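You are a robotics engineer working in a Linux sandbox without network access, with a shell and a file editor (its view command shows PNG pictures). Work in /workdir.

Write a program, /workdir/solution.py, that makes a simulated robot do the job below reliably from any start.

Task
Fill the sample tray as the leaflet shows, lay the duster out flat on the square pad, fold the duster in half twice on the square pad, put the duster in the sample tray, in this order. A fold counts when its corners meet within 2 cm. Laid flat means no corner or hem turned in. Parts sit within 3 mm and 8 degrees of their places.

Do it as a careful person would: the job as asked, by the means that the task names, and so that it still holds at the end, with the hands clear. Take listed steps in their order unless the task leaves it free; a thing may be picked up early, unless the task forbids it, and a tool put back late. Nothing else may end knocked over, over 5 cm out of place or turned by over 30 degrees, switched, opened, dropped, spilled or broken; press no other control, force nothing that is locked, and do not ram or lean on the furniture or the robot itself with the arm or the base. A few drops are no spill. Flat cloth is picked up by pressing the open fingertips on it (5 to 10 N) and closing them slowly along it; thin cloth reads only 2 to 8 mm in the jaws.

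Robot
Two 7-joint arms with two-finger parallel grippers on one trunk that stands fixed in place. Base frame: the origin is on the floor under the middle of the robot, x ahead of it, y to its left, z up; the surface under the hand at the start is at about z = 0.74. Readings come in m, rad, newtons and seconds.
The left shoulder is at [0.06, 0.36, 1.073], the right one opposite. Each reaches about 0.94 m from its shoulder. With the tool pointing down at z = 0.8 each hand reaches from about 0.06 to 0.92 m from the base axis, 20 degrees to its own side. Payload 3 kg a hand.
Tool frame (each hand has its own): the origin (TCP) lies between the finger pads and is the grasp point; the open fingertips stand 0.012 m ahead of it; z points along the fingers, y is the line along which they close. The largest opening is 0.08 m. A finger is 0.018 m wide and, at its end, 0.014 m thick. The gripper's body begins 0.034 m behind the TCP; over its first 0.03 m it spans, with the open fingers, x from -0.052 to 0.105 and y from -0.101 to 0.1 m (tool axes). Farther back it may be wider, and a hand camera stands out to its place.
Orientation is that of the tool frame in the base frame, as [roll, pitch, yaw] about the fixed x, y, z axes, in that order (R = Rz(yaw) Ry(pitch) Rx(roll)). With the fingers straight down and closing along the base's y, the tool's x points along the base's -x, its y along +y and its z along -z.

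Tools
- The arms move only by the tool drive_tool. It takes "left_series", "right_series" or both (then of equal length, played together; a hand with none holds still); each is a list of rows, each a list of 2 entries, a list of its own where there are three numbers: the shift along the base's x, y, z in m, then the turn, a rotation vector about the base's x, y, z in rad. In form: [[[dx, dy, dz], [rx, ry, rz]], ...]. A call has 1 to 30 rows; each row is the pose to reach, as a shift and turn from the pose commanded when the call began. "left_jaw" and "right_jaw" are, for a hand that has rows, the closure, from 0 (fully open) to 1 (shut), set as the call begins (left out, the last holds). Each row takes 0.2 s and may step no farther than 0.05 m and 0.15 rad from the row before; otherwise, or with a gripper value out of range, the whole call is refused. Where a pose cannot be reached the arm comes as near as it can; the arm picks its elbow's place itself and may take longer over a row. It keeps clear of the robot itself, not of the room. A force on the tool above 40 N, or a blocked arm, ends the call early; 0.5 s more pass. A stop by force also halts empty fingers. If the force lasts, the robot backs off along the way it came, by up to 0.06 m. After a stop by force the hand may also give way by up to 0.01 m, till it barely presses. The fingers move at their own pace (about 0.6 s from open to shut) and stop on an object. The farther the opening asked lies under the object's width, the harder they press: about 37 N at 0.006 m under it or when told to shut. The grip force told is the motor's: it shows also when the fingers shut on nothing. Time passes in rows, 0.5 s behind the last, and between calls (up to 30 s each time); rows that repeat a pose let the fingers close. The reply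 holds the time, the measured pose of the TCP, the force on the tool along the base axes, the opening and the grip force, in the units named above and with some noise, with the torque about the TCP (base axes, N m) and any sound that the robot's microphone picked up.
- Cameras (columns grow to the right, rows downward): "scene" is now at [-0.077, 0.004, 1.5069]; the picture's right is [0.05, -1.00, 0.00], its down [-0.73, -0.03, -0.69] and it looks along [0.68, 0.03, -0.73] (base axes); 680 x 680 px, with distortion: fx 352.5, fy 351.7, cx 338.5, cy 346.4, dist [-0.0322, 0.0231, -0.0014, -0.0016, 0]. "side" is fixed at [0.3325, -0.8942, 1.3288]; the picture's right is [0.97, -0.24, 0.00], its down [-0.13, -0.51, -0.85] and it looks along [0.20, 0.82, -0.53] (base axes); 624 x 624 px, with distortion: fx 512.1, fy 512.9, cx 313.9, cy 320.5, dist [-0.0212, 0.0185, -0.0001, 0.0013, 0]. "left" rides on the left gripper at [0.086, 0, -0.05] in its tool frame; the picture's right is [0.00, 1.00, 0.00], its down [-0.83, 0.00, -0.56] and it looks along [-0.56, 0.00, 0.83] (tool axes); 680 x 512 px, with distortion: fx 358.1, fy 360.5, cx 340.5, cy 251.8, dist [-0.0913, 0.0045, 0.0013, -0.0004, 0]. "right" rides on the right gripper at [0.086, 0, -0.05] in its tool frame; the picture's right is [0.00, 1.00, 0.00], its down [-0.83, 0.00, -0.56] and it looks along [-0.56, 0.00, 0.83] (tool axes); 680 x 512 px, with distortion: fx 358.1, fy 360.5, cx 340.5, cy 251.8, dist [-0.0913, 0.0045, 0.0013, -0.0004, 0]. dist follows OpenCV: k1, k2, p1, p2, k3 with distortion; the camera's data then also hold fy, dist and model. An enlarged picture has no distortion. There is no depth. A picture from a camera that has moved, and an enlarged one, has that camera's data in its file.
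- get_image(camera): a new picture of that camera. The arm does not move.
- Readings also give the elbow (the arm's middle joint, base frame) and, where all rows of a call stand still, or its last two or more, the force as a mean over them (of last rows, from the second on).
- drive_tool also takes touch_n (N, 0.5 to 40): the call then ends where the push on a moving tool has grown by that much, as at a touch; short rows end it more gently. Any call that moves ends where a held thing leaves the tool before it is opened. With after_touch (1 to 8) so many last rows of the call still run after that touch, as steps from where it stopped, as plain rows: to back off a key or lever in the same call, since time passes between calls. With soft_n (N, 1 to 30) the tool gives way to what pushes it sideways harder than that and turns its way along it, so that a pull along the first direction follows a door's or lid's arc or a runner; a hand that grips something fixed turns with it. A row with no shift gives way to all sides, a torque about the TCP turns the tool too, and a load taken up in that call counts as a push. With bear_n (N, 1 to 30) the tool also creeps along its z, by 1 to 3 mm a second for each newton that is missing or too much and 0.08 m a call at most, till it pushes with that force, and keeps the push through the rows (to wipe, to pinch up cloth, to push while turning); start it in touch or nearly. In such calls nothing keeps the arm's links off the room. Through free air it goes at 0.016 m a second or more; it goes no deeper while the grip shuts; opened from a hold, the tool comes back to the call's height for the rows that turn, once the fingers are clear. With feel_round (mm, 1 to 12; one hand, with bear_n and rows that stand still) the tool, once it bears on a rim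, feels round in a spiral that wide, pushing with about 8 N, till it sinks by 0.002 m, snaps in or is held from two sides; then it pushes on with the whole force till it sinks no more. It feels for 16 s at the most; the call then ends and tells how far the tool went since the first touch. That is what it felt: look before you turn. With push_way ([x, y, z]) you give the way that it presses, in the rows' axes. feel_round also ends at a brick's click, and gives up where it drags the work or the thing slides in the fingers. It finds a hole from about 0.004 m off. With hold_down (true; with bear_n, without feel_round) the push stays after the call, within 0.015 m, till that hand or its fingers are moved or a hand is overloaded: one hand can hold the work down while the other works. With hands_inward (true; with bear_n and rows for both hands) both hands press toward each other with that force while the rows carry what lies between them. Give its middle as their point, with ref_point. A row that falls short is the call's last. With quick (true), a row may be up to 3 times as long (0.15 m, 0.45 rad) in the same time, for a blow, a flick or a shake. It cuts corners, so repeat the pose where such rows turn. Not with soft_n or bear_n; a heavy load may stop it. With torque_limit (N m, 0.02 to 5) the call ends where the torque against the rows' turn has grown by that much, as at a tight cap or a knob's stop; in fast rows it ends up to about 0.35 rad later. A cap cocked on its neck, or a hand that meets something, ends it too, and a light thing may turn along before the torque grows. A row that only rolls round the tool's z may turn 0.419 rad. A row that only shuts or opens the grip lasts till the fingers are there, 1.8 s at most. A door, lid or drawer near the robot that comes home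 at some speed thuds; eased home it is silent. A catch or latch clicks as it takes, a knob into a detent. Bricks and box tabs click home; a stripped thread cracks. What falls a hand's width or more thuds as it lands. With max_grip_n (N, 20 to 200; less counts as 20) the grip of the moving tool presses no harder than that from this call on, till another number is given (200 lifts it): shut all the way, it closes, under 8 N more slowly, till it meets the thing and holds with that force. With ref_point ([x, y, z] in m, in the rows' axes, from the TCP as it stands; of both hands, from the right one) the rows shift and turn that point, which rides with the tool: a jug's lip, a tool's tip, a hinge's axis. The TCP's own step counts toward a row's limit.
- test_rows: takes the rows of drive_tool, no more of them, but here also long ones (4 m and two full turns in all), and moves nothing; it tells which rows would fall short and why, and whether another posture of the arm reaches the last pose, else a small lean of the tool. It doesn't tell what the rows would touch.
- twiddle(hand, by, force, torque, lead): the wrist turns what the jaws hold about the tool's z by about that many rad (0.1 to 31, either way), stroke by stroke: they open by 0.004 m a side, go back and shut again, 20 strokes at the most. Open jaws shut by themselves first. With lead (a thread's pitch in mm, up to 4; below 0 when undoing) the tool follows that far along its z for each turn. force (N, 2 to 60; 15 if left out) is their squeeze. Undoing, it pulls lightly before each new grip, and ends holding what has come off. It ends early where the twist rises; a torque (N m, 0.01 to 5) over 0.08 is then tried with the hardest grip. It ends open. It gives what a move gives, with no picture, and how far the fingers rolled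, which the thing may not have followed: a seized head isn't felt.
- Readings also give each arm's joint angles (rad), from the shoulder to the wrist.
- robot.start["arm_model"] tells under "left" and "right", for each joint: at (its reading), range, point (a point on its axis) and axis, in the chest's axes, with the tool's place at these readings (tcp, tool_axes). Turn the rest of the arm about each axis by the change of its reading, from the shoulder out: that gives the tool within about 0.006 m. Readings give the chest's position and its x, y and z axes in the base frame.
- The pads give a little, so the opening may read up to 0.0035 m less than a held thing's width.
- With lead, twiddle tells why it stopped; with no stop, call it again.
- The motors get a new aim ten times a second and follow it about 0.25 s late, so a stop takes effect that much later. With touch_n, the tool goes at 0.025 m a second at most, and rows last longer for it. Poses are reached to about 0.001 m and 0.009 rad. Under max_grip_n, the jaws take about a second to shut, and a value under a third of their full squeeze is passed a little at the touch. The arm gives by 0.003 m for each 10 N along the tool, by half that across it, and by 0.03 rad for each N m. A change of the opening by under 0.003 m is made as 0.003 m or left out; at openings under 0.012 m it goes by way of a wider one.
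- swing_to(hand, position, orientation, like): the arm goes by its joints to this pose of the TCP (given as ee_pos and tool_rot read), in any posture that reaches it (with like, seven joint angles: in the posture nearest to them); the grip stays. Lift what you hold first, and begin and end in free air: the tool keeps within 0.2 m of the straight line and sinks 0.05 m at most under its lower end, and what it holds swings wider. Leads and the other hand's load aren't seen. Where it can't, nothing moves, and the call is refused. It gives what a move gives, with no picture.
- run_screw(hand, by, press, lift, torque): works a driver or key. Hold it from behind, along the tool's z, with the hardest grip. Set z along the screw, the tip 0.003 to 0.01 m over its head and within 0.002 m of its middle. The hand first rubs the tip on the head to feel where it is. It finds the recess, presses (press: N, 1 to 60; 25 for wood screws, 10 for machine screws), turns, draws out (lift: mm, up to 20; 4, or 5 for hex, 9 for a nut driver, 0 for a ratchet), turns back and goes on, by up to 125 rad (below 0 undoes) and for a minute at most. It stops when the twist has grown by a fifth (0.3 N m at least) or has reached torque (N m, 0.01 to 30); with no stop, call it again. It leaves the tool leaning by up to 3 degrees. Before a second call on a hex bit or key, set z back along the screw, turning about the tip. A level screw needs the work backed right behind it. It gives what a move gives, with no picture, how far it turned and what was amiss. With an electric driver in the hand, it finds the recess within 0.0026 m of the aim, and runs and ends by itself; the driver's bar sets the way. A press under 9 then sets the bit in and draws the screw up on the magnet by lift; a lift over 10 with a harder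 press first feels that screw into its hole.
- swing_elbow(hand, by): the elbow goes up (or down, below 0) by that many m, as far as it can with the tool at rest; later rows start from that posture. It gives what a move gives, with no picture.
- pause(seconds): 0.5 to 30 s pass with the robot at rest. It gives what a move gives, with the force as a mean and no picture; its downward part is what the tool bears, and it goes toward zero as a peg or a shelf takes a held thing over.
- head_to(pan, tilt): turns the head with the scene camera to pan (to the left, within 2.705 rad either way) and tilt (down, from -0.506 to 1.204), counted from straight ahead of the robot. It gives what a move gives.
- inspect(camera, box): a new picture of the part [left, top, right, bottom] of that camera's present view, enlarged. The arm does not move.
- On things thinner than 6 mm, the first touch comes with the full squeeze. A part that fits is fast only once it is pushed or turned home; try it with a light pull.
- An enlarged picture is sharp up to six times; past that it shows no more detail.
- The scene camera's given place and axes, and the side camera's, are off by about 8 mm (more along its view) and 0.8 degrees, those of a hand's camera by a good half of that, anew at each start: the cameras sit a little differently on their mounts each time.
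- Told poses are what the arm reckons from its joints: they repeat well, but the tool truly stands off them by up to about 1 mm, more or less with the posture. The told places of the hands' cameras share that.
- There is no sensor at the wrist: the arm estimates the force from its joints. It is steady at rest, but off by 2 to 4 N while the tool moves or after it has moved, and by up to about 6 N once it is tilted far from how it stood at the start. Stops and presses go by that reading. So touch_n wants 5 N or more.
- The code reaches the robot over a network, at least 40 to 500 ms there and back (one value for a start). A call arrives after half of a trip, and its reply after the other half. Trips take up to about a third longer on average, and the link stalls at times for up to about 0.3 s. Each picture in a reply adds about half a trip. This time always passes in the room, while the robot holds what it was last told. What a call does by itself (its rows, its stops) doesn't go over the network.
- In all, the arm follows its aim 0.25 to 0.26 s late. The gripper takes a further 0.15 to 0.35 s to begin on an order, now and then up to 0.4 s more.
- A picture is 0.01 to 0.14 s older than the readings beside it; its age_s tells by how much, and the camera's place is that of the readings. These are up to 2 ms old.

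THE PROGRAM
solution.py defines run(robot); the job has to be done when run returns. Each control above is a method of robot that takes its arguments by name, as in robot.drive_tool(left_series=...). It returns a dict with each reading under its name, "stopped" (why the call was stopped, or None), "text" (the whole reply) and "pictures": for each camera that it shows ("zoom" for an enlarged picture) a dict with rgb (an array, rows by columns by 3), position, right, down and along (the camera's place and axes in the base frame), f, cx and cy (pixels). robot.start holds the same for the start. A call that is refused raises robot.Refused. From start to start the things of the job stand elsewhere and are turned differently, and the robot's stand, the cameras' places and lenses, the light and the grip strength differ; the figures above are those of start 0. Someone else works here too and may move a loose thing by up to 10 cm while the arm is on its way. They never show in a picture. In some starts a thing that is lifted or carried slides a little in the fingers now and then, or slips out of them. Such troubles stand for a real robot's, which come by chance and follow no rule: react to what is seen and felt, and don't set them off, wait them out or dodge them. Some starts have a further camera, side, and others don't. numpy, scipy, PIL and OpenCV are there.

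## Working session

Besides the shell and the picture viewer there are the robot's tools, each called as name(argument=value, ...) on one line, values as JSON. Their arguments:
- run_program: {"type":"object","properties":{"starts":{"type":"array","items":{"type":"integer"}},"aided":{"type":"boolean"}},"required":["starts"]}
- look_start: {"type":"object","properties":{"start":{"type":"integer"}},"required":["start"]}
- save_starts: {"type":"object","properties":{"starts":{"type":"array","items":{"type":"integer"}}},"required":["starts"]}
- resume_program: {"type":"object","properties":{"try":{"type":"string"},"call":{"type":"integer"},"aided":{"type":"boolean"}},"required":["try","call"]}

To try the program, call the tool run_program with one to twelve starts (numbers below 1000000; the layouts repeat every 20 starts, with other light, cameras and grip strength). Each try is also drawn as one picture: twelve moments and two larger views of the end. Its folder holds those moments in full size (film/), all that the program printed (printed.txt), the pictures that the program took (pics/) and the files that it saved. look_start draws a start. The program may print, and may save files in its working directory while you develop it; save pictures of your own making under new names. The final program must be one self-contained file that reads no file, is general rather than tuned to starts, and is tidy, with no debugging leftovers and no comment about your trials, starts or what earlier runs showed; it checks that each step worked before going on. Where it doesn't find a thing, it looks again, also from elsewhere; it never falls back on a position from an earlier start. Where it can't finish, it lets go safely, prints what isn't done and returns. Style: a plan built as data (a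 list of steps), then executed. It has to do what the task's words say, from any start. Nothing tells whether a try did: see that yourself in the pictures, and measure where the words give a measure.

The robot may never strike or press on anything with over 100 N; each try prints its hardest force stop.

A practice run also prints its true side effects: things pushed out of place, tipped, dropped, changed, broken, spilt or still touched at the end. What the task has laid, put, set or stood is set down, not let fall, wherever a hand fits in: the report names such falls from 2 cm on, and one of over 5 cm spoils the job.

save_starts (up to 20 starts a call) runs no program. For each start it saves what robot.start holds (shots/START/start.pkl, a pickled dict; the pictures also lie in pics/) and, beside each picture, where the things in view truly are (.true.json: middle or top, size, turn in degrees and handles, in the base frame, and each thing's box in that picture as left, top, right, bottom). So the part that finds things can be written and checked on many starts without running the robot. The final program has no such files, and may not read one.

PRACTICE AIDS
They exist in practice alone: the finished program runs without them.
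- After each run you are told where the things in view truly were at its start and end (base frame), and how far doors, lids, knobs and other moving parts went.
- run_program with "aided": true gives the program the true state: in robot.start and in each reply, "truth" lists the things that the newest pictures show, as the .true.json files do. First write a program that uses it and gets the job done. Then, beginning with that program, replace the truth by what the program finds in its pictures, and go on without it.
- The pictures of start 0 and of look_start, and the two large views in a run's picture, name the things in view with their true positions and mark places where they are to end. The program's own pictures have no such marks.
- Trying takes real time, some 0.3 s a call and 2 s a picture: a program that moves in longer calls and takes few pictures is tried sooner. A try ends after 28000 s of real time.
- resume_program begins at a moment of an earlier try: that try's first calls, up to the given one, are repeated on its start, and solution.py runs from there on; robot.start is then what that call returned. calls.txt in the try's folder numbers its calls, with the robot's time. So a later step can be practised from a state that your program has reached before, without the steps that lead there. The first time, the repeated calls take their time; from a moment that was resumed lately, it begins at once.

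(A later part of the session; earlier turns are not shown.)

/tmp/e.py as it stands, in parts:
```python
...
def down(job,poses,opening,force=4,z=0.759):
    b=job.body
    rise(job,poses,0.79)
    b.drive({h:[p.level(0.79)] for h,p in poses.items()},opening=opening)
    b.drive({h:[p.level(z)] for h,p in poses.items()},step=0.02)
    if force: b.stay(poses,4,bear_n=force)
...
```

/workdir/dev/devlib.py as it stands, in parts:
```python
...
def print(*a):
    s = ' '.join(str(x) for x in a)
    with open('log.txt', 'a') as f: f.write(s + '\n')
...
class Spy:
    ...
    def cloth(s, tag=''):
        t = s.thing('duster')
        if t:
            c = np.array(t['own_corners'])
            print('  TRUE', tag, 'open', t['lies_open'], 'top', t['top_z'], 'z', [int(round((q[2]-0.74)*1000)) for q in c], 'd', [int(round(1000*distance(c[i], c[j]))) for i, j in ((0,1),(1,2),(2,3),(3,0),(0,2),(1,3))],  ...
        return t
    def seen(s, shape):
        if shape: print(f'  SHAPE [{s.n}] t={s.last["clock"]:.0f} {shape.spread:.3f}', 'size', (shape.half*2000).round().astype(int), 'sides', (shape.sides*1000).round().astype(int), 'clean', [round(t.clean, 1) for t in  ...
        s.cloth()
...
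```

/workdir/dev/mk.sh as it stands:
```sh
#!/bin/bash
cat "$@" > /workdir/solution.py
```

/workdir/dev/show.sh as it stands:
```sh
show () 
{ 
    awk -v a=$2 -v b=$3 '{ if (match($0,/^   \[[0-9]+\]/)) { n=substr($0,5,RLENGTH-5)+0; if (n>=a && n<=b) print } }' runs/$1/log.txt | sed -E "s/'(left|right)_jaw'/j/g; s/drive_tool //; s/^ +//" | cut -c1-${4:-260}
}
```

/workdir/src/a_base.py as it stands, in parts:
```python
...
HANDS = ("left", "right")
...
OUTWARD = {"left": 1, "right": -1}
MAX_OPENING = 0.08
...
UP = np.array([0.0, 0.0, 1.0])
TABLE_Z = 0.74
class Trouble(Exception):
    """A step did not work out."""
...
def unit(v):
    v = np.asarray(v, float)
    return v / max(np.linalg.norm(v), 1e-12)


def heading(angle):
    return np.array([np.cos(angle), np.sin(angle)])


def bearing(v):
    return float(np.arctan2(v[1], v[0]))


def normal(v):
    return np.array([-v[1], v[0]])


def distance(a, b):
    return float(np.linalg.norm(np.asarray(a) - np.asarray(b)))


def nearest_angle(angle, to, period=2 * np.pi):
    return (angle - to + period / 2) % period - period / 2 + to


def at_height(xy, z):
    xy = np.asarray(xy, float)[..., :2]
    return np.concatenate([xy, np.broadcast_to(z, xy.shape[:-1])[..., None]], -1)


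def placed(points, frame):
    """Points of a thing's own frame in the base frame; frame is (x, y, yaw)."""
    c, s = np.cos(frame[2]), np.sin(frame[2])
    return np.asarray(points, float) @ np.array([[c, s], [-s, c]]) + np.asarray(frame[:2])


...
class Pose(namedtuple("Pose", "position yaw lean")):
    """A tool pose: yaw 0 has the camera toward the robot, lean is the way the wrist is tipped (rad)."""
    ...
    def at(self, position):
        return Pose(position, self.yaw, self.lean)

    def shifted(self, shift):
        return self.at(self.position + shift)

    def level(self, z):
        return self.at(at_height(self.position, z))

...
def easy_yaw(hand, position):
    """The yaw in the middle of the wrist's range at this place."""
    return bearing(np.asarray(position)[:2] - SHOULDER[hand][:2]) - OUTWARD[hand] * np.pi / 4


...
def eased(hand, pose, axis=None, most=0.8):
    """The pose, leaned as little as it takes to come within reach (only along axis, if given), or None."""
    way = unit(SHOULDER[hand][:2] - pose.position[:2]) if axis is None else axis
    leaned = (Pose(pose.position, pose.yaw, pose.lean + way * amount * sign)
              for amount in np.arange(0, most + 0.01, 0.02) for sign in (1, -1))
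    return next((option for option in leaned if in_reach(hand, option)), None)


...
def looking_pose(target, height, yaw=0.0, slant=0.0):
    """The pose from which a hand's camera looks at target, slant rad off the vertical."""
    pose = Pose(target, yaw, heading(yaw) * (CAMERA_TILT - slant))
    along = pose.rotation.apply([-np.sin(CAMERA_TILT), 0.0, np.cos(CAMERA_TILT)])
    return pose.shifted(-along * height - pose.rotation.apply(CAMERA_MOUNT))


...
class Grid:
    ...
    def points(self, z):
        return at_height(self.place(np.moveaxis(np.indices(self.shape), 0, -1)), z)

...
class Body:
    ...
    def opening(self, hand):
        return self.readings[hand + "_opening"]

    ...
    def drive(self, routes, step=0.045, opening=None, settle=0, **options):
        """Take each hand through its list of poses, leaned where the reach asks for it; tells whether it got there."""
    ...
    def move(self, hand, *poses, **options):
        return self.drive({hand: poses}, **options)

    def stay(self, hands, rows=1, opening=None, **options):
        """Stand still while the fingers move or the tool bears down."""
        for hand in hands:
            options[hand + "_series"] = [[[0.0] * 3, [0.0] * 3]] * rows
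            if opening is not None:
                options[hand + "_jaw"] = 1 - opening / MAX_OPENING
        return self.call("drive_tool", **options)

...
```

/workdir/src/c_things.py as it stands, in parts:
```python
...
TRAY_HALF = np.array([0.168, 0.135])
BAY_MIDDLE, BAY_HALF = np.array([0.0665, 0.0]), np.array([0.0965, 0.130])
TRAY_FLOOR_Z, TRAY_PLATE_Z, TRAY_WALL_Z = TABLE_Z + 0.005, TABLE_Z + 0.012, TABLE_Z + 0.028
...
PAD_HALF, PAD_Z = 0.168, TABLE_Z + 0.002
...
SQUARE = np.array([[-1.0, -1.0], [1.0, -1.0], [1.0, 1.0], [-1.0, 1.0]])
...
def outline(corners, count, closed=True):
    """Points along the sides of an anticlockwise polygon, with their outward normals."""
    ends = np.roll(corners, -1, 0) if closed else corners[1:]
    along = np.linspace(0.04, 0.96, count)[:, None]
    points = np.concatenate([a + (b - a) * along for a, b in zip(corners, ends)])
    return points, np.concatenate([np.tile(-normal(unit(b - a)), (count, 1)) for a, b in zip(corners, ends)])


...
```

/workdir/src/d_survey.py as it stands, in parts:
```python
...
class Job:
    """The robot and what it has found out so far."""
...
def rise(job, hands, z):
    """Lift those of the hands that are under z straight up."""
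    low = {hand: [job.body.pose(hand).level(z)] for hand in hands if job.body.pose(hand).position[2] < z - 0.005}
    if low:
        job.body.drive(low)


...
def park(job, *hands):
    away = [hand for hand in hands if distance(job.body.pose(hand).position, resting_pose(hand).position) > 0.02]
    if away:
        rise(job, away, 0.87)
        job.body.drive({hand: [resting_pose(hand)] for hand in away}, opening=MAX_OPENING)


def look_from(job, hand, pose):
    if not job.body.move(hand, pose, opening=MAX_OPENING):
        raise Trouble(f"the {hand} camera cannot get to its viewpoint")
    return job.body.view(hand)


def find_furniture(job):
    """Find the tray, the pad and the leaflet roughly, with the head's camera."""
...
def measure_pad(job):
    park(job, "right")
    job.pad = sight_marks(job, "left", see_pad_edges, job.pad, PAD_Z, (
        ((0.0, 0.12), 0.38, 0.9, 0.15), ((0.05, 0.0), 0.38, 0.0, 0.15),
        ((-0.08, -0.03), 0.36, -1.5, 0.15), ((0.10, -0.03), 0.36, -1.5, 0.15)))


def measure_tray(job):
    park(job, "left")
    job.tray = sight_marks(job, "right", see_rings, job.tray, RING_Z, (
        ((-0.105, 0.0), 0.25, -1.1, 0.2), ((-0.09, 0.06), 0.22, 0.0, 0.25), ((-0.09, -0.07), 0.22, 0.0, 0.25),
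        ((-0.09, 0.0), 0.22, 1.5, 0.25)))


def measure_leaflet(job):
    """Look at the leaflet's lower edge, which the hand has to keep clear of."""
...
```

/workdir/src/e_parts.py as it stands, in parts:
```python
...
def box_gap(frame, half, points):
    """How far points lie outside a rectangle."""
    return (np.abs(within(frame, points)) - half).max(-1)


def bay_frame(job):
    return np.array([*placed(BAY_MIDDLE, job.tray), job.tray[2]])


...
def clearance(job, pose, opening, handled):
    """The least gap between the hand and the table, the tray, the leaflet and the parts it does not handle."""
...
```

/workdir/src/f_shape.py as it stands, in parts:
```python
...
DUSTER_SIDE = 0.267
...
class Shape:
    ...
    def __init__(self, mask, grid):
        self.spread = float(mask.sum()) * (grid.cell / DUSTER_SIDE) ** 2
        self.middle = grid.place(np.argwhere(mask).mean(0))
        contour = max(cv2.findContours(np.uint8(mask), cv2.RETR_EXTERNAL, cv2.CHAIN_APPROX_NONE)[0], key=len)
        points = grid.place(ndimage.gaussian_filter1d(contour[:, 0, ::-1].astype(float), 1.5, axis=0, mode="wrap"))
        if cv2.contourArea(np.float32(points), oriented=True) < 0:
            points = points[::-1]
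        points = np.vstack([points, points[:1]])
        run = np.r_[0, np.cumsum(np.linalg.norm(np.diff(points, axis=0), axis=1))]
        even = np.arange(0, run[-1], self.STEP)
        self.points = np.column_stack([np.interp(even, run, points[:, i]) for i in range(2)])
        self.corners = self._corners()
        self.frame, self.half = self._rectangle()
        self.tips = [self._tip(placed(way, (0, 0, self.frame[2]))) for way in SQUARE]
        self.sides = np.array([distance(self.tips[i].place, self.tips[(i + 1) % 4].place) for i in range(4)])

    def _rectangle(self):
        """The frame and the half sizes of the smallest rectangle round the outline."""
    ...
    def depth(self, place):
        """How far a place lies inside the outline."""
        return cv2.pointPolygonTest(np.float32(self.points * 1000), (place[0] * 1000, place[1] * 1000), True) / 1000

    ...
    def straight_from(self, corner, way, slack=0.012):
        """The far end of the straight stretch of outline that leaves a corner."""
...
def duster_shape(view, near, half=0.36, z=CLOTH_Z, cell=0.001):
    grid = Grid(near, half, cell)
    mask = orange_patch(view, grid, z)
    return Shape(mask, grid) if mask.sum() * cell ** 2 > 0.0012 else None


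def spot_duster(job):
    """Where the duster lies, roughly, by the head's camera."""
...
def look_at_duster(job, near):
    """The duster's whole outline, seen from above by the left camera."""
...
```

View /workdir/view/a.png

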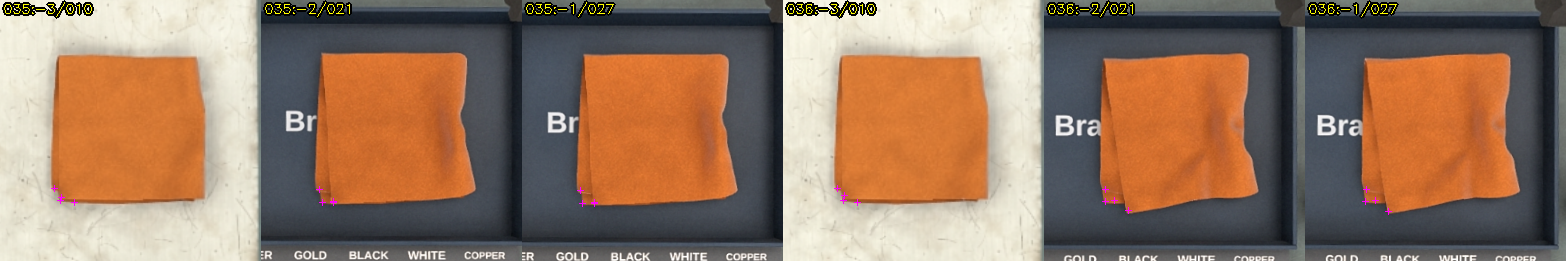

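```bash
cd /workdir; . dev/show.sh; show 035_start10 14 16 150; show 033_start10 7 8 150; show 032_start10 7 8 150; cp src/g_cloth.py dev/g_old.py; cp src/h_fold.py dev/h_old.py; cat > src/g_cloth.py <<'EOF'
# ---------------------------------------------------------------- handling the duster

PRESS_Z = TABLE_Z + 0.020
HOVER_Z = TABLE_Z + 0.060
X, Y = np.eye(2)

# inset: from the cloth's edge to the middle between the fingers; least: the opening that shows a good hold.
Pinch = namedtuple("Pinch", "opening inset force least")
HEAP_PINCH = Pinch(opening=0.035, inset=0.014, force=8, least=0.0008)
EDGE_PINCH = Pinch(opening=0.032, inset=0.009, force=7, least=0.0008)
RIDGE_PINCH = Pinch(opening=0.040, inset=0.022, force=8, least=0.0008)
DOUBLE_RIDGE_PINCH = Pinch(opening=0.062, inset=0.060, force=12, least=0.0026)
PACKET_PINCH = Pinch(opening=0.046, inset=0.016, force=12, least=0.0026)

# length: of the cloth under the hands; travel: of the hands as they come down; low, lean: how they end.
Landing = namedtuple("Landing", "length travel low lean")
SHEET_LANDING = Landing(length=0.256, travel=0.31, low=0.033, lean=0.38)
SPREAD_LANDING = Landing(length=0.23, travel=0.27, low=0.033, lean=0.3)
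FOLD_LANDING = Landing(length=0.122, travel=0.15, low=0.028, lean=0.35)


def home(job):
    """The frame in which the duster is to lie: on the pad, a little toward where both hands work best."""
    return np.array([*placed((np.clip(0.55 - job.pad[0], -0.01, 0.01), 0.0), job.pad), job.pad[2]])


def workable(job, hand, pose, opening):
    """The pose, tilted into reach with the fingertips level; None if it is out of reach or close to other things."""
    pose = eased(hand, pose, heading(pose.yaw), most=0.4)
    apart = pose and box_gap(job.tray, TRAY_HALF, pose.position) > 0.025 + opening / 2
    return pose if apart and clearance(job, pose, opening, None) > 0 else None


def one_hand(hand, place, closing, like=None):
    """A pose at place whose fingers close along a direction."""
    like = easy_yaw(hand, place) if like is None else like
    return Pose(at_height(place, PRESS_Z), nearest_angle(bearing(closing) + np.pi / 2, like, np.pi))


def in_line(middle, along, span, z=PRESS_Z):
    """Poses for both hands, back to back and span apart along a direction that runs from the right to the left one."""
    yaw = nearest_angle(bearing(along), np.pi / 2)
    return {hand: Pose(at_height(middle + along * OUTWARD[hand] * span / 2, z), yaw - np.pi * (hand == "left"))
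            for hand in HANDS}


def by_hand(stations):
    return {hand: [station[hand] for station in stations] for hand in stations[0]}


def hand_span(job):
    return distance(*(job.body.pose(hand).position for hand in HANDS))


def holds(job, hand, least=0.0008):
    return least < job.body.opening(hand) < 0.02


def press(job, poses, opening, force, slant=None):
    """Bring the fingertips down on the cloth; with slant, they stroke onto it along that shift (one for each hand)."""
    slant = slant or dict.fromkeys(poses, np.zeros(2))
    stations = [{hand: pose.shifted(at_height(-slant[hand] * back, high)) for hand, pose in poses.items()}
                for back, high in ((1.0, 0.045), (1.0, 0.012), (0.3, 0.004), (0.0, 0.0))]
    rise(job, poses, HOVER_Z)
    if not (job.body.drive(by_hand(stations[:1]), opening=opening) and job.body.drive(by_hand(stations[1:]), step=0.017)):
        raise Trouble("the hands cannot get down to the duster")
    job.body.stay(poses, 7, bear_n=force)


def pinch(job, poses, how):
    """Press the open fingertips on the cloth and close them slowly along it."""
    body, poses = job.body, {hand: workable(job, hand, pose, how.opening) for hand, pose in poses.items()}
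    if not all(poses.values()):
        raise Trouble("the duster cannot be pinched where it lies")
    press(job, poses, how.opening, how.force)
    body.stay(poses, 3, opening=0.0, bear_n=how.force)
    body.drive({hand: [body.pose(hand).shifted(UP * 0.012)] for hand in poses}, step=0.006, opening=0.0)
    if not all(holds(job, hand, how.least) for hand in poses):
        raise Trouble("the pinch did not take the cloth")


def carry(job, stations, step=0.03, settle=0):
    """Move the hands that hold the cloth."""
    if not job.body.drive(by_hand(stations), step=step, settle=settle):
        raise Trouble("the duster slipped or the hands were stopped")
    if not all(holds(job, hand) for hand in stations[0]):
        raise Trouble("the duster slipped")


def land(job, lifted, ends, way, how):
    """Lift the cloth till it hangs, then draw it out along a direction, shallow at first so that no hem turns under."""
    def station(part, high):
        return {hand: Pose(at_height(pose.position[:2] + way * how.travel * (part - 1), TABLE_Z + high),
                           pose.yaw, way * how.lean * max(part, 0)) for hand, pose in ends.items()}

    carry(job, [lifted, station(-0.05, how.length + 0.025)], settle=3)
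    carry(job, [station(part, how.length - (how.length - how.low) * part ** 2) for part in np.linspace(0, 1, 9)], 0.025)


def drag(job, ends, force=4):
    """Move the hands that press on the cloth."""
    job.body.drive({hand: [pose.level(job.body.pose(hand).position[2])] for hand, pose in ends.items()},
                   step=0.015, bear_n=force)
    rise(job, ends, HOVER_Z)


def let_go(job, hands, opening=0.035):
    job.body.stay(hands, 2, opening=opening)
    rise(job, hands, HOVER_Z + 0.01)


def lay_aside(job):
    """After a mishap: lower what is still held onto the pad and let go."""
    holding = [hand for hand in HANDS if holds(job, hand)]
    routes = {hand: [job.body.pose(hand)] for hand in holding}
    if len(holding) == 1 and routes[holding[0]][0].position[2] > HOVER_Z:
        pose = routes[holding[0]][0]
        park(job, *set(HANDS) - set(holding))
        routes[holding[0]] = [pose.at(at_height(job.pad + [0, 0.03, 0], pose.position[2]))]
    if holding:
        job.body.drive({hand: poses + [poses[-1].level(min(poses[-1].position[2], TABLE_Z + 0.04))]
                        for hand, poses in routes.items()}, step=0.03)
        let_go(job, holding)
    rise(job, HANDS, HOVER_Z)


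# ---------------------------------------------------------------- opening the duster out

def hem_spots(shape):
    """Indices into the outline that are likely to lie on a hem, a little way from a corner; the likeliest first."""
    options = []
    for corner, way in product(shape.corners, (1, -1)):
        straight = distance(shape.straight_from(corner, way, 0.006), corner.place)
        along = np.clip(straight - 0.015, 0.045, 0.075)
        worth = corner.clean + 4 * min(straight, 0.09) - (straight > DUSTER_SIDE)
        options.append((-worth, int(corner.index + way * along / shape.STEP) % len(shape.points)))
    return [index for _, index in sorted(options)] + list(range(0, len(shape.points), 20))


def lift_and_trail(job, shape, attempt):
    """Hang the duster from the left hand and lay it down in a trail, whose tip is a corner."""
    poses = [one_hand("left", shape.points[i] + shape.inward(i) * HEAP_PINCH.inset, shape.inward(i))
             for i in hem_spots(shape)]
    poses = [pose for pose in poses if workable(job, "left", pose, HEAP_PINCH.opening)]
    if not poses:
        raise Trouble("the duster is out of reach")
    pose = poses[attempt // 2 % min(3, len(poses))]
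    pinch(job, {"left": pose}, HEAP_PINCH)
    x, y = np.clip(job.pad[0] - 0.05, 0.43, 0.52), job.pad[1]
    yaw = nearest_angle(-np.pi / 2, pose.yaw)
    carry(job, [{"left": station} for station in (
        Pose(at_height((pose.position[:2] + shape.middle) / 2, TABLE_Z + 0.21), pose.yaw),
        Pose(at_height(shape.middle, TABLE_Z + 0.41), pose.yaw), Pose([x, y - 0.09, TABLE_Z + 0.41], yaw))],
        step=0.04, settle=3)
    carry(job, [{"left": Pose([x, y + aside, TABLE_Z + high], yaw)}
                for aside, high in ((-0.08, 0.35), (0.03, 0.29), (0.26, 0.07), (0.32, 0.045))])


def spread_across(job):
    """Take the trail's tip too, stretch the duster between the hands and lay it down so that a hem faces the robot."""
    held = job.body.pose("left").position[:2]
    view = look_from(job, "right", looking_pose(at_height(held - [0, 0.27], TABLE_Z), 0.30, np.pi / 2, 0.35))
    shape = duster_shape(view, held - [0, 0.2], 0.25)
    if shape is None:
        raise Trouble("the duster's trail is not in sight")
    tip = shape.points[np.argmax(np.linalg.norm(shape.points - held, axis=1))]
    inward = unit(shape.points[np.linalg.norm(shape.points - tip, axis=1) < 0.04].mean(0) - tip)
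    pose = one_hand("right", tip + inward * 0.018, normal(inward), np.pi / 2)
    pinch(job, {"right": pose}, HEAP_PINCH)
    way, end = heading(-0.4), np.array([max(job.pad[0] + 0.04, 0.62), job.pad[1] + 0.05])
    start, span = end - way * SPREAD_LANDING.travel, max(distance(held, pose.position[:2]) - 0.02, 0.16)
    carry(job, [{hand: job.body.pose(hand).level(TABLE_Z + 0.13) for hand in HANDS},
                in_line(start, normal(way), span, TABLE_Z + 0.26)])
    job.body.drive(by_hand([in_line(start, normal(way), 0.40, TABLE_Z + 0.26)]), step=0.005, touch_n=5)
    span = hand_span(job) - 0.008
    land(job, in_line(start, normal(way), span, TABLE_Z + 0.26), in_line(end, normal(way), span), way, SPREAD_LANDING)
    let_go(job, HANDS)
    return end - way * 0.09


def best_edge(job, shape):
    """Poses for pinching the straight edge that is most likely a whole hem, and its inward way; or None."""
    options = []
    for corner, way, turn in product(shape.corners, (1, -1), (1, -1)):
        end = shape.straight_from(corner, way)
        length, along = distance(end, corner.place), unit(end - corner.place)
        partners = [other.clean for other in shape.corners if distance(other.place, end) < 0.02]
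        is_hem = corner.clean > 0.25 and length > 0.17 or partners and 0.23 < length < DUSTER_SIDE + 0.005
        inward = normal(along) * way
        poses = in_line((corner.place + end) / 2 + inward * EDGE_PINCH.inset, along * turn, length - 0.028)
        if is_hem and along[1] * turn > (0.5 if length < 0.24 else 0.25) and \
                all(workable(job, hand, pose, EDGE_PINCH.opening) for hand, pose in poses.items()):
            worth = length + 0.1 * (corner.clean + max(partners, default=0)) + 0.03 * along[1] * turn
            options.append((worth, poses, inward))
    return max(options, key=lambda option: option[0])[1:] if options else None


def lay_out(job, poses, inward):
    """Lift the duster by an edge and draw it down onto the pad, the other side up, which undoes the pinch's crease."""
    pinch(job, poses, EDGE_PINCH)
    right, left = (poses[hand].position[:2] for hand in ("right", "left"))
    along, span, travel = unit(left - right), distance(left, right), SHEET_LANDING.travel
    way = X * np.sign(inward @ -normal(along))
    start = np.clip(home(job)[:2] + way * (0.125 - travel), [0.31, -np.inf], [0.82, np.inf])
    land(job, in_line((left + right) / 2 + inward * 0.05, along, span, TABLE_Z + 0.2),
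         in_line(start + way * travel, Y, span), way, SHEET_LANDING)
    let_go(job, HANDS)


# ---------------------------------------------------------------- smoothing the duster

def inside(shape, spot, depth=0.016):
    """A spot of the shape's frame, drawn toward the middle till it lies on the cloth."""
    return next((spot * part for part in np.arange(1, 0.3, -0.03)
                 if shape.depth(placed(spot * part, shape.frame)) > depth), spot * 0.3)


def comb(job, shape, goal):
    """Draw the duster forward or back by its two leading corners, which unrolls what is turned under behind."""
    way = np.sign(goal[0] - shape.frame[0]) or 1.0
    short = DUSTER_SIDE / 2 - shape.half
    spots = {hand: inside(shape, (shape.half - 0.024) * [way, OUTWARD[hand]]) for hand in HANDS}
    starts = {hand: Pose(at_height(placed(spot, shape.frame), PRESS_Z), -OUTWARD[hand] * np.pi / 2 + shape.frame[2])
              for hand, spot in spots.items()}
    wider = np.clip(short[1], 0.0, 0.010) + 0.001
    ends = {hand: Pose(at_height(placed(spot + [way * short[0], OUTWARD[hand] * wider], goal), PRESS_Z),
                       -OUTWARD[hand] * np.pi / 2 + goal[2]) for hand, spot in spots.items()}
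    if min(box_gap(job.tray, TRAY_HALF, pose.position) for pose in starts.values()) < 0.03:
        raise Trouble("the duster lies too close to the tray")
    press(job, starts, 0.0, 4, {hand: np.array([way * 0.035, OUTWARD[hand] * 0.02]) for hand in HANDS})
    drag(job, ends)


def draw_sideways(job, shape, goal):
    """Draw the duster left or right by its leading edge."""
    way = np.sign(goal[1] - shape.frame[1]) or 1.0
    spot = Y * way * (shape.half[1] - 0.03)
    start = Pose(at_height(placed(spot, shape.frame), PRESS_Z), shape.frame[2] - np.pi / 2)
    end = Pose(at_height(placed(Y * way * (DUSTER_SIDE / 2 - 0.03), goal), PRESS_Z), goal[2] - np.pi / 2)
    if box_gap(job.tray, TRAY_HALF, start.position) < 0.03:
        raise Trouble("the duster lies too close to the tray")
    press(job, {"left": start}, MAX_OPENING, 5)
    drag(job, {"left": end}, 5)


def brush(job, shape, axis):
    """Sweep the fingertips outward over two opposite edges, just above the cloth, which turns hems out."""
    for way, share in product((1, -1), (1, -1)):
        out = placed(axis * way, (0, 0, shape.frame[2]))
        edge = placed(axis * way * shape.half + normal(axis) * share * (shape.half @ np.abs(normal(axis)) - 0.062), shape.frame)
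        start, end = (one_hand("left", edge + out * ahead, normal(out), -0.8) for ahead in (-0.06, 0.03))
        end = eased("left", end, heading(end.yaw), 0.4)
        if end and clearance(job, end, MAX_OPENING, None) > 0.002:
            start = end.at(start.position)
            job.body.move("left", start.level(HOVER_Z), opening=MAX_OPENING)
            job.body.move("left", start, end, end.level(HOVER_Z), step=0.02)


def iron_corners(job, shape):
    """Stroke each blunt corner outward, just above the cloth, and press its crease flat."""
    for way, tip in zip(SQUARE, shape.tips):
        corner, out = placed(way * shape.half, shape.frame), unit(placed(way, (0, 0, shape.frame[2])))
        end = eased("left", one_hand("left", corner - out * 0.012, out))
        if tip.clean < 0.55 and end and workable(job, "left", end, 0.0):
            start = end.at(at_height(corner - out * (0.045 + 2 * max(0.0, -shape.depth(corner))), PRESS_Z + 0.003))
            press(job, {"left": start}, 0.0, 4)
            z = job.body.pose("left").position[2] + 0.003
            job.body.move("left", start.level(z), end.level(z), step=0.01)
            job.body.stay(["left"], 7, bear_n=10)
            job.body.move("left", end.shifted(at_height(out * 0.004, 0.045)))


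def comb_lengthwise(job, shape):
    comb(job, shape, home(job) + [0.07 if job.pad[0] < 0.57 else -0.065, 0, 0])


def comb_sideways(job, shape):
    draw_sideways(job, shape, home(job) + [0, 0.07, 0])


def brush_lengthwise(job, shape):
    brush(job, shape, X)


def brush_sideways(job, shape):
    brush(job, shape, Y)


def is_flat(shape):
    """Whether the outline is the whole square, with sharp corners and straight hems."""
    return (shape.spread > 0.955 and shape.sides.min() > DUSTER_SIDE - 0.011 and shape.notch < 0.011
            and min(tip.clean for tip in shape.tips) > 0.35)


def is_squarish(shape):
    return shape.spread > 0.8 and shape.spread * DUSTER_SIDE ** 2 > 0.88 * 4 * shape.half.prod()


def on_pad(job, shape):
    return box_gap(job.pad, PAD_HALF, shape.points).max() < -0.003


def next_smoothing(shape, done):
    """The smoothing move that this shape calls for, the least tried one first."""
    short = shape.sides < DUSTER_SIDE - 0.009
    lengthwise, sideways = short[[0, 2]].any() or not short.any(), short[[1, 3]].any() or not short.any()
    blunt = min(tip.clean for tip in shape.tips) < 0.45 and shape.spread > 0.92
    moves = [move for move, wanted in ((iron_corners, blunt), (comb_lengthwise, lengthwise), (comb_sideways, sideways),
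                                       (brush_lengthwise, lengthwise), (brush_sideways, sideways)) if wanted]
    return min(moves, key=done.count)


def lay_flat(job):
    """Open the duster out and smooth it till it lies flat on the pad."""
    near, smoothed, layings, trails = spot_duster(job), [], 0, 0
    for _ in range(45):
        shape = look_at_duster(job, near)
        near, off = job.pad[:2], shape.frame - home(job)
        if is_flat(shape) and on_pad(job, shape):
            return
        try:
            if is_squarish(shape) and abs(off[1]) > max(abs(off[0]), 0.03):
                draw_sideways(job, shape, home(job))
            elif is_squarish(shape) and (is_flat(shape) or abs(off[0]) > 0.04):
                comb(job, shape, home(job))
            elif is_squarish(shape) and len(smoothed) < 5:
                smoothed.append(next_smoothing(shape, smoothed))
                print('  DO', smoothed[-1].__name__)
                smoothed[-1](job, shape)
            elif layings < (4 if shape.spread > 0.62 else 1) and (edge := best_edge(job, shape)):
                smoothed, layings = [], layings + 1
                print('  DO lay')
                lay_out(job, *edge)
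            else:
                smoothed, layings, trails = [], 0, trails + 1
                print('  DO trail')
                lift_and_trail(job, shape, trails - 1)
                near = spread_across(job)
        except Trouble as trouble:
            print("Laying the duster out:", trouble)
            lay_aside(job)
    raise Trouble("it will not lie flat")


EOF
cat > src/h_fold.py <<'EOF'
# ---------------------------------------------------------------- folding the duster

STRIP = np.array([DUSTER_SIDE / 2, DUSTER_SIDE])
PACKET = np.array([DUSTER_SIDE / 2, DUSTER_SIDE / 2])


def measures(shape, size, slack=0.013):
    """Whether the outline is that of neatly stacked layers of this length and width."""
    over = 2 * shape.half - size
    return over.max() < slack and over.min() > -0.012 and shape.spread * DUSTER_SIDE ** 2 > 0.9 * size.prod()


def fold_way(job):
    """Which way the first fold comes to lie from its open edges: where the hands have the more room."""
    return 1.0 if job.pad[0] < 0.53 else -1.0


def press_fold(job, hands, way):
    """Let go of a fold, tip it over and press it down."""
    job.body.stay(hands, 2, opening=0.02)
    poses = {hand: job.body.pose(hand) for hand in hands}
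    job.body.drive({hand: [Pose(at_height(pose.position[:2] + way * ahead, TABLE_Z + 0.027), pose.yaw)
                           for ahead in (0.012, 0.025)] for hand, pose in poses.items()}, step=0.01)
    job.body.stay(hands, 6, bear_n=6)
    rise(job, hands, HOVER_Z)


def pat_corners(job, hand, shape, z=PRESS_Z):
    """Stroke outward onto the packet's four corners and press them down."""
    way = np.array([-fold_way(job), 1.0])
    pose = Pose(at_height(placed(way * (shape.half - 0.014), shape.frame), z + 0.006), shape.frame[2])
    press(job, {hand: pose}, 0.0, 10, {hand: way * 0.025})
    rise(job, [hand], HOVER_Z + 0.02)


def fold_once(job):
    """Lift the duster by its middle line, so that the halves hang together, and lay them down."""
    tips = np.array([tip.place for tip in job.duster.tips])
    right, left = tips[:2].mean(0), tips[2:].mean(0)
    line = (left + right) / 2, unit(left - right), distance(left, right) - 2 * RIDGE_PINCH.inset
    pinch(job, in_line(*line), RIDGE_PINCH)
    way = X * fold_way(job)
    land(job, in_line(*line, TABLE_Z + 0.14), in_line(job.pad[:2] + way * 0.075, Y, line[2]), way, FOLD_LANDING)
    press_fold(job, HANDS, way)
    shape = look_at_duster(job, job.pad[:2])
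    if not (measures(shape, STRIP) and on_pad(job, shape)):
        raise Trouble("the corners do not meet")


def fold_twice(job):
    """Do the same across the strip, with one hand, so that the second fold faces the tray."""
    shape = job.duster
    spot = X * fold_way(job) * (DOUBLE_RIDGE_PINCH.inset - shape.half[0])
    pose = Pose(at_height(placed(spot, shape.frame), PRESS_Z + 0.002), shape.frame[2])
    pinch(job, {"left": pose}, DOUBLE_RIDGE_PINCH)
    end = Pose(at_height(job.pad[:2] + [0.02, -0.055], PRESS_Z))
    land(job, {"left": pose.level(TABLE_Z + 0.14)}, {"left": end}, -Y, FOLD_LANDING)
    press_fold(job, ["left"], -Y)
    pat_corners(job, "left", look_at_duster(job, job.pad[:2]))
    shape = look_at_duster(job, job.pad[:2])
    if not (measures(shape, PACKET) and on_pad(job, shape)):
        raise Trouble("the corners do not meet")


def look_in_bay(job):
    bay = placed(BAY_MIDDLE, job.tray)
    view = look_from(job, "right", looking_pose(at_height(bay, TABLE_Z), 0.3, 0.0, 0.15))
    shape = duster_shape(view, bay, 0.25, TRAY_FLOOR_Z + 0.012)
    job.body.robot.seen(shape)
    if not (shape and measures(shape, PACKET, 0.017) and box_gap(bay_frame(job), BAY_HALF, shape.points).max() < 0):
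        raise Trouble("it does not lie folded in the bay")
    return shape


def stow(job):
    """Take the packet by its fold, draw it over the tray's wall and lay it in the bay."""
    shape = job.duster
    park(job, "left")
    place = placed((0.0, PACKET_PINCH.inset - shape.half[1]), shape.frame)
    pinch(job, {"right": Pose(at_height(place, PRESS_Z + 0.003), shape.frame[2], -Y * 0.04)}, PACKET_PINCH)
    stations = [Pose(at_height(place - Y * 0.03, TABLE_Z + 0.065), shape.frame[2], -Y * 0.2)]
    stations += [Pose(at_height(placed(BAY_MIDDLE + Y * aside, job.tray), TABLE_Z + high), job.tray[2], -Y * 0.3)
                 for aside, high in ((0.12, 0.075), (0.04, 0.075), (-0.04, 0.045), (-0.05, 0.032))]
    carry(job, [{"right": station} for station in stations], step=0.02)
    press_fold(job, ["right"], -Y)
    pat_corners(job, "right", look_in_bay(job), PRESS_Z + 0.003)
    look_in_bay(job)
EOF
python - <<'EOF'
p='/workdir/src/f_shape.py'; s=open(p).read()
s=s.replace("""self.tips[(i + 1) % 4].place) for i in range(4)])
""","""self.tips[(i + 1) % 4].place) for i in range(4)])
        self.notch = max(-self.depth(point) for point in outline(np.array([tip.place for tip in self.tips]), 20)[0])
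""")
open(p,'w').write(s)
p='/workdir/dev/devlib.py'; s=open(p).read()
s=s.replace("'clean', [round(t.clean, 1) for t in shape.tips],","'clean', [round(t.clean, 1) for t in shape.tips], f'n{shape.notch*1000:.0f}',")
s=s.replace("(1,3))], t['own_corners'])","(1,3))], f'h{1000*max(distance(a[:2],b[:2]) for a in c for b in c):.0f}', t['own_corners'])")
open(p,'w').write(s)
EOF
cat > dev/e10.py <<'EOF'
@dev
def run(robot):
    job=Job(robot); b=job.body
    find_furniture(job); measure_tray(job); measure_leaflet(job); measure_pad(job)
    print('frames',job.tray,job.pad,job.leaflet,b.camera_error)
    for step in (lay_flat,fold_once,fold_twice,stow):
        print('STEP',step.__name__,robot.n)
        try: step(job)
        except Trouble as t:
            print('TROUBLE',step.__name__,t); lay_aside(job)
            if step is lay_flat or not measures(job.duster,STRIP if step is fold_once else PACKET,0.03): break
    park(job,*HANDS)
EOF
dev/mk.sh src/*.py dev/devlib.py dev/e10.py
```

```text
[14] t=306.1 {'bear_n': 12} Rx7 [0.4604, 0.0238, 0.7559] F[-2.3, -3.3, 11.3] o=0.0452/0.1
[15] t=308.9 {'bear_n': 12, j: 1.0} Rx3 [0.4609, 0.0242, 0.7567] F[-2.4, -1.3, 14.2] o=0.0036/43.3
[16] t=310.2 {j: 1.0} Rx3 [0.4589, 0.0225, 0.7617] F[-0.8, 1.0, -1.1] o=0.0035/43.0
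[7] t=259.5 {'bear_n': 14} Lx7 [0.476, 0.1258, 0.7556] F[-2.0, 1.1, 9.9] o=0.056/0.1
[8] t=262.1 {'bear_n': 14, j: 1.0} Lx3 [0.4766, 0.1254, 0.7555] F[-3.0, -0.3, 15.3] o=0.0029/33.4
[7] t=259.5 {'bear_n': 10} Lx7 [0.4756, 0.1258, 0.7554] F[-2.8, 1.0, 10.3] o=0.0699/0.0
[8] t=265.6 {'bear_n': 10, j: 1.0} Lx3 [0.476, 0.1257, 0.7556] F[-3.3, -1.5, 10.7] o=0.004/13.6
```

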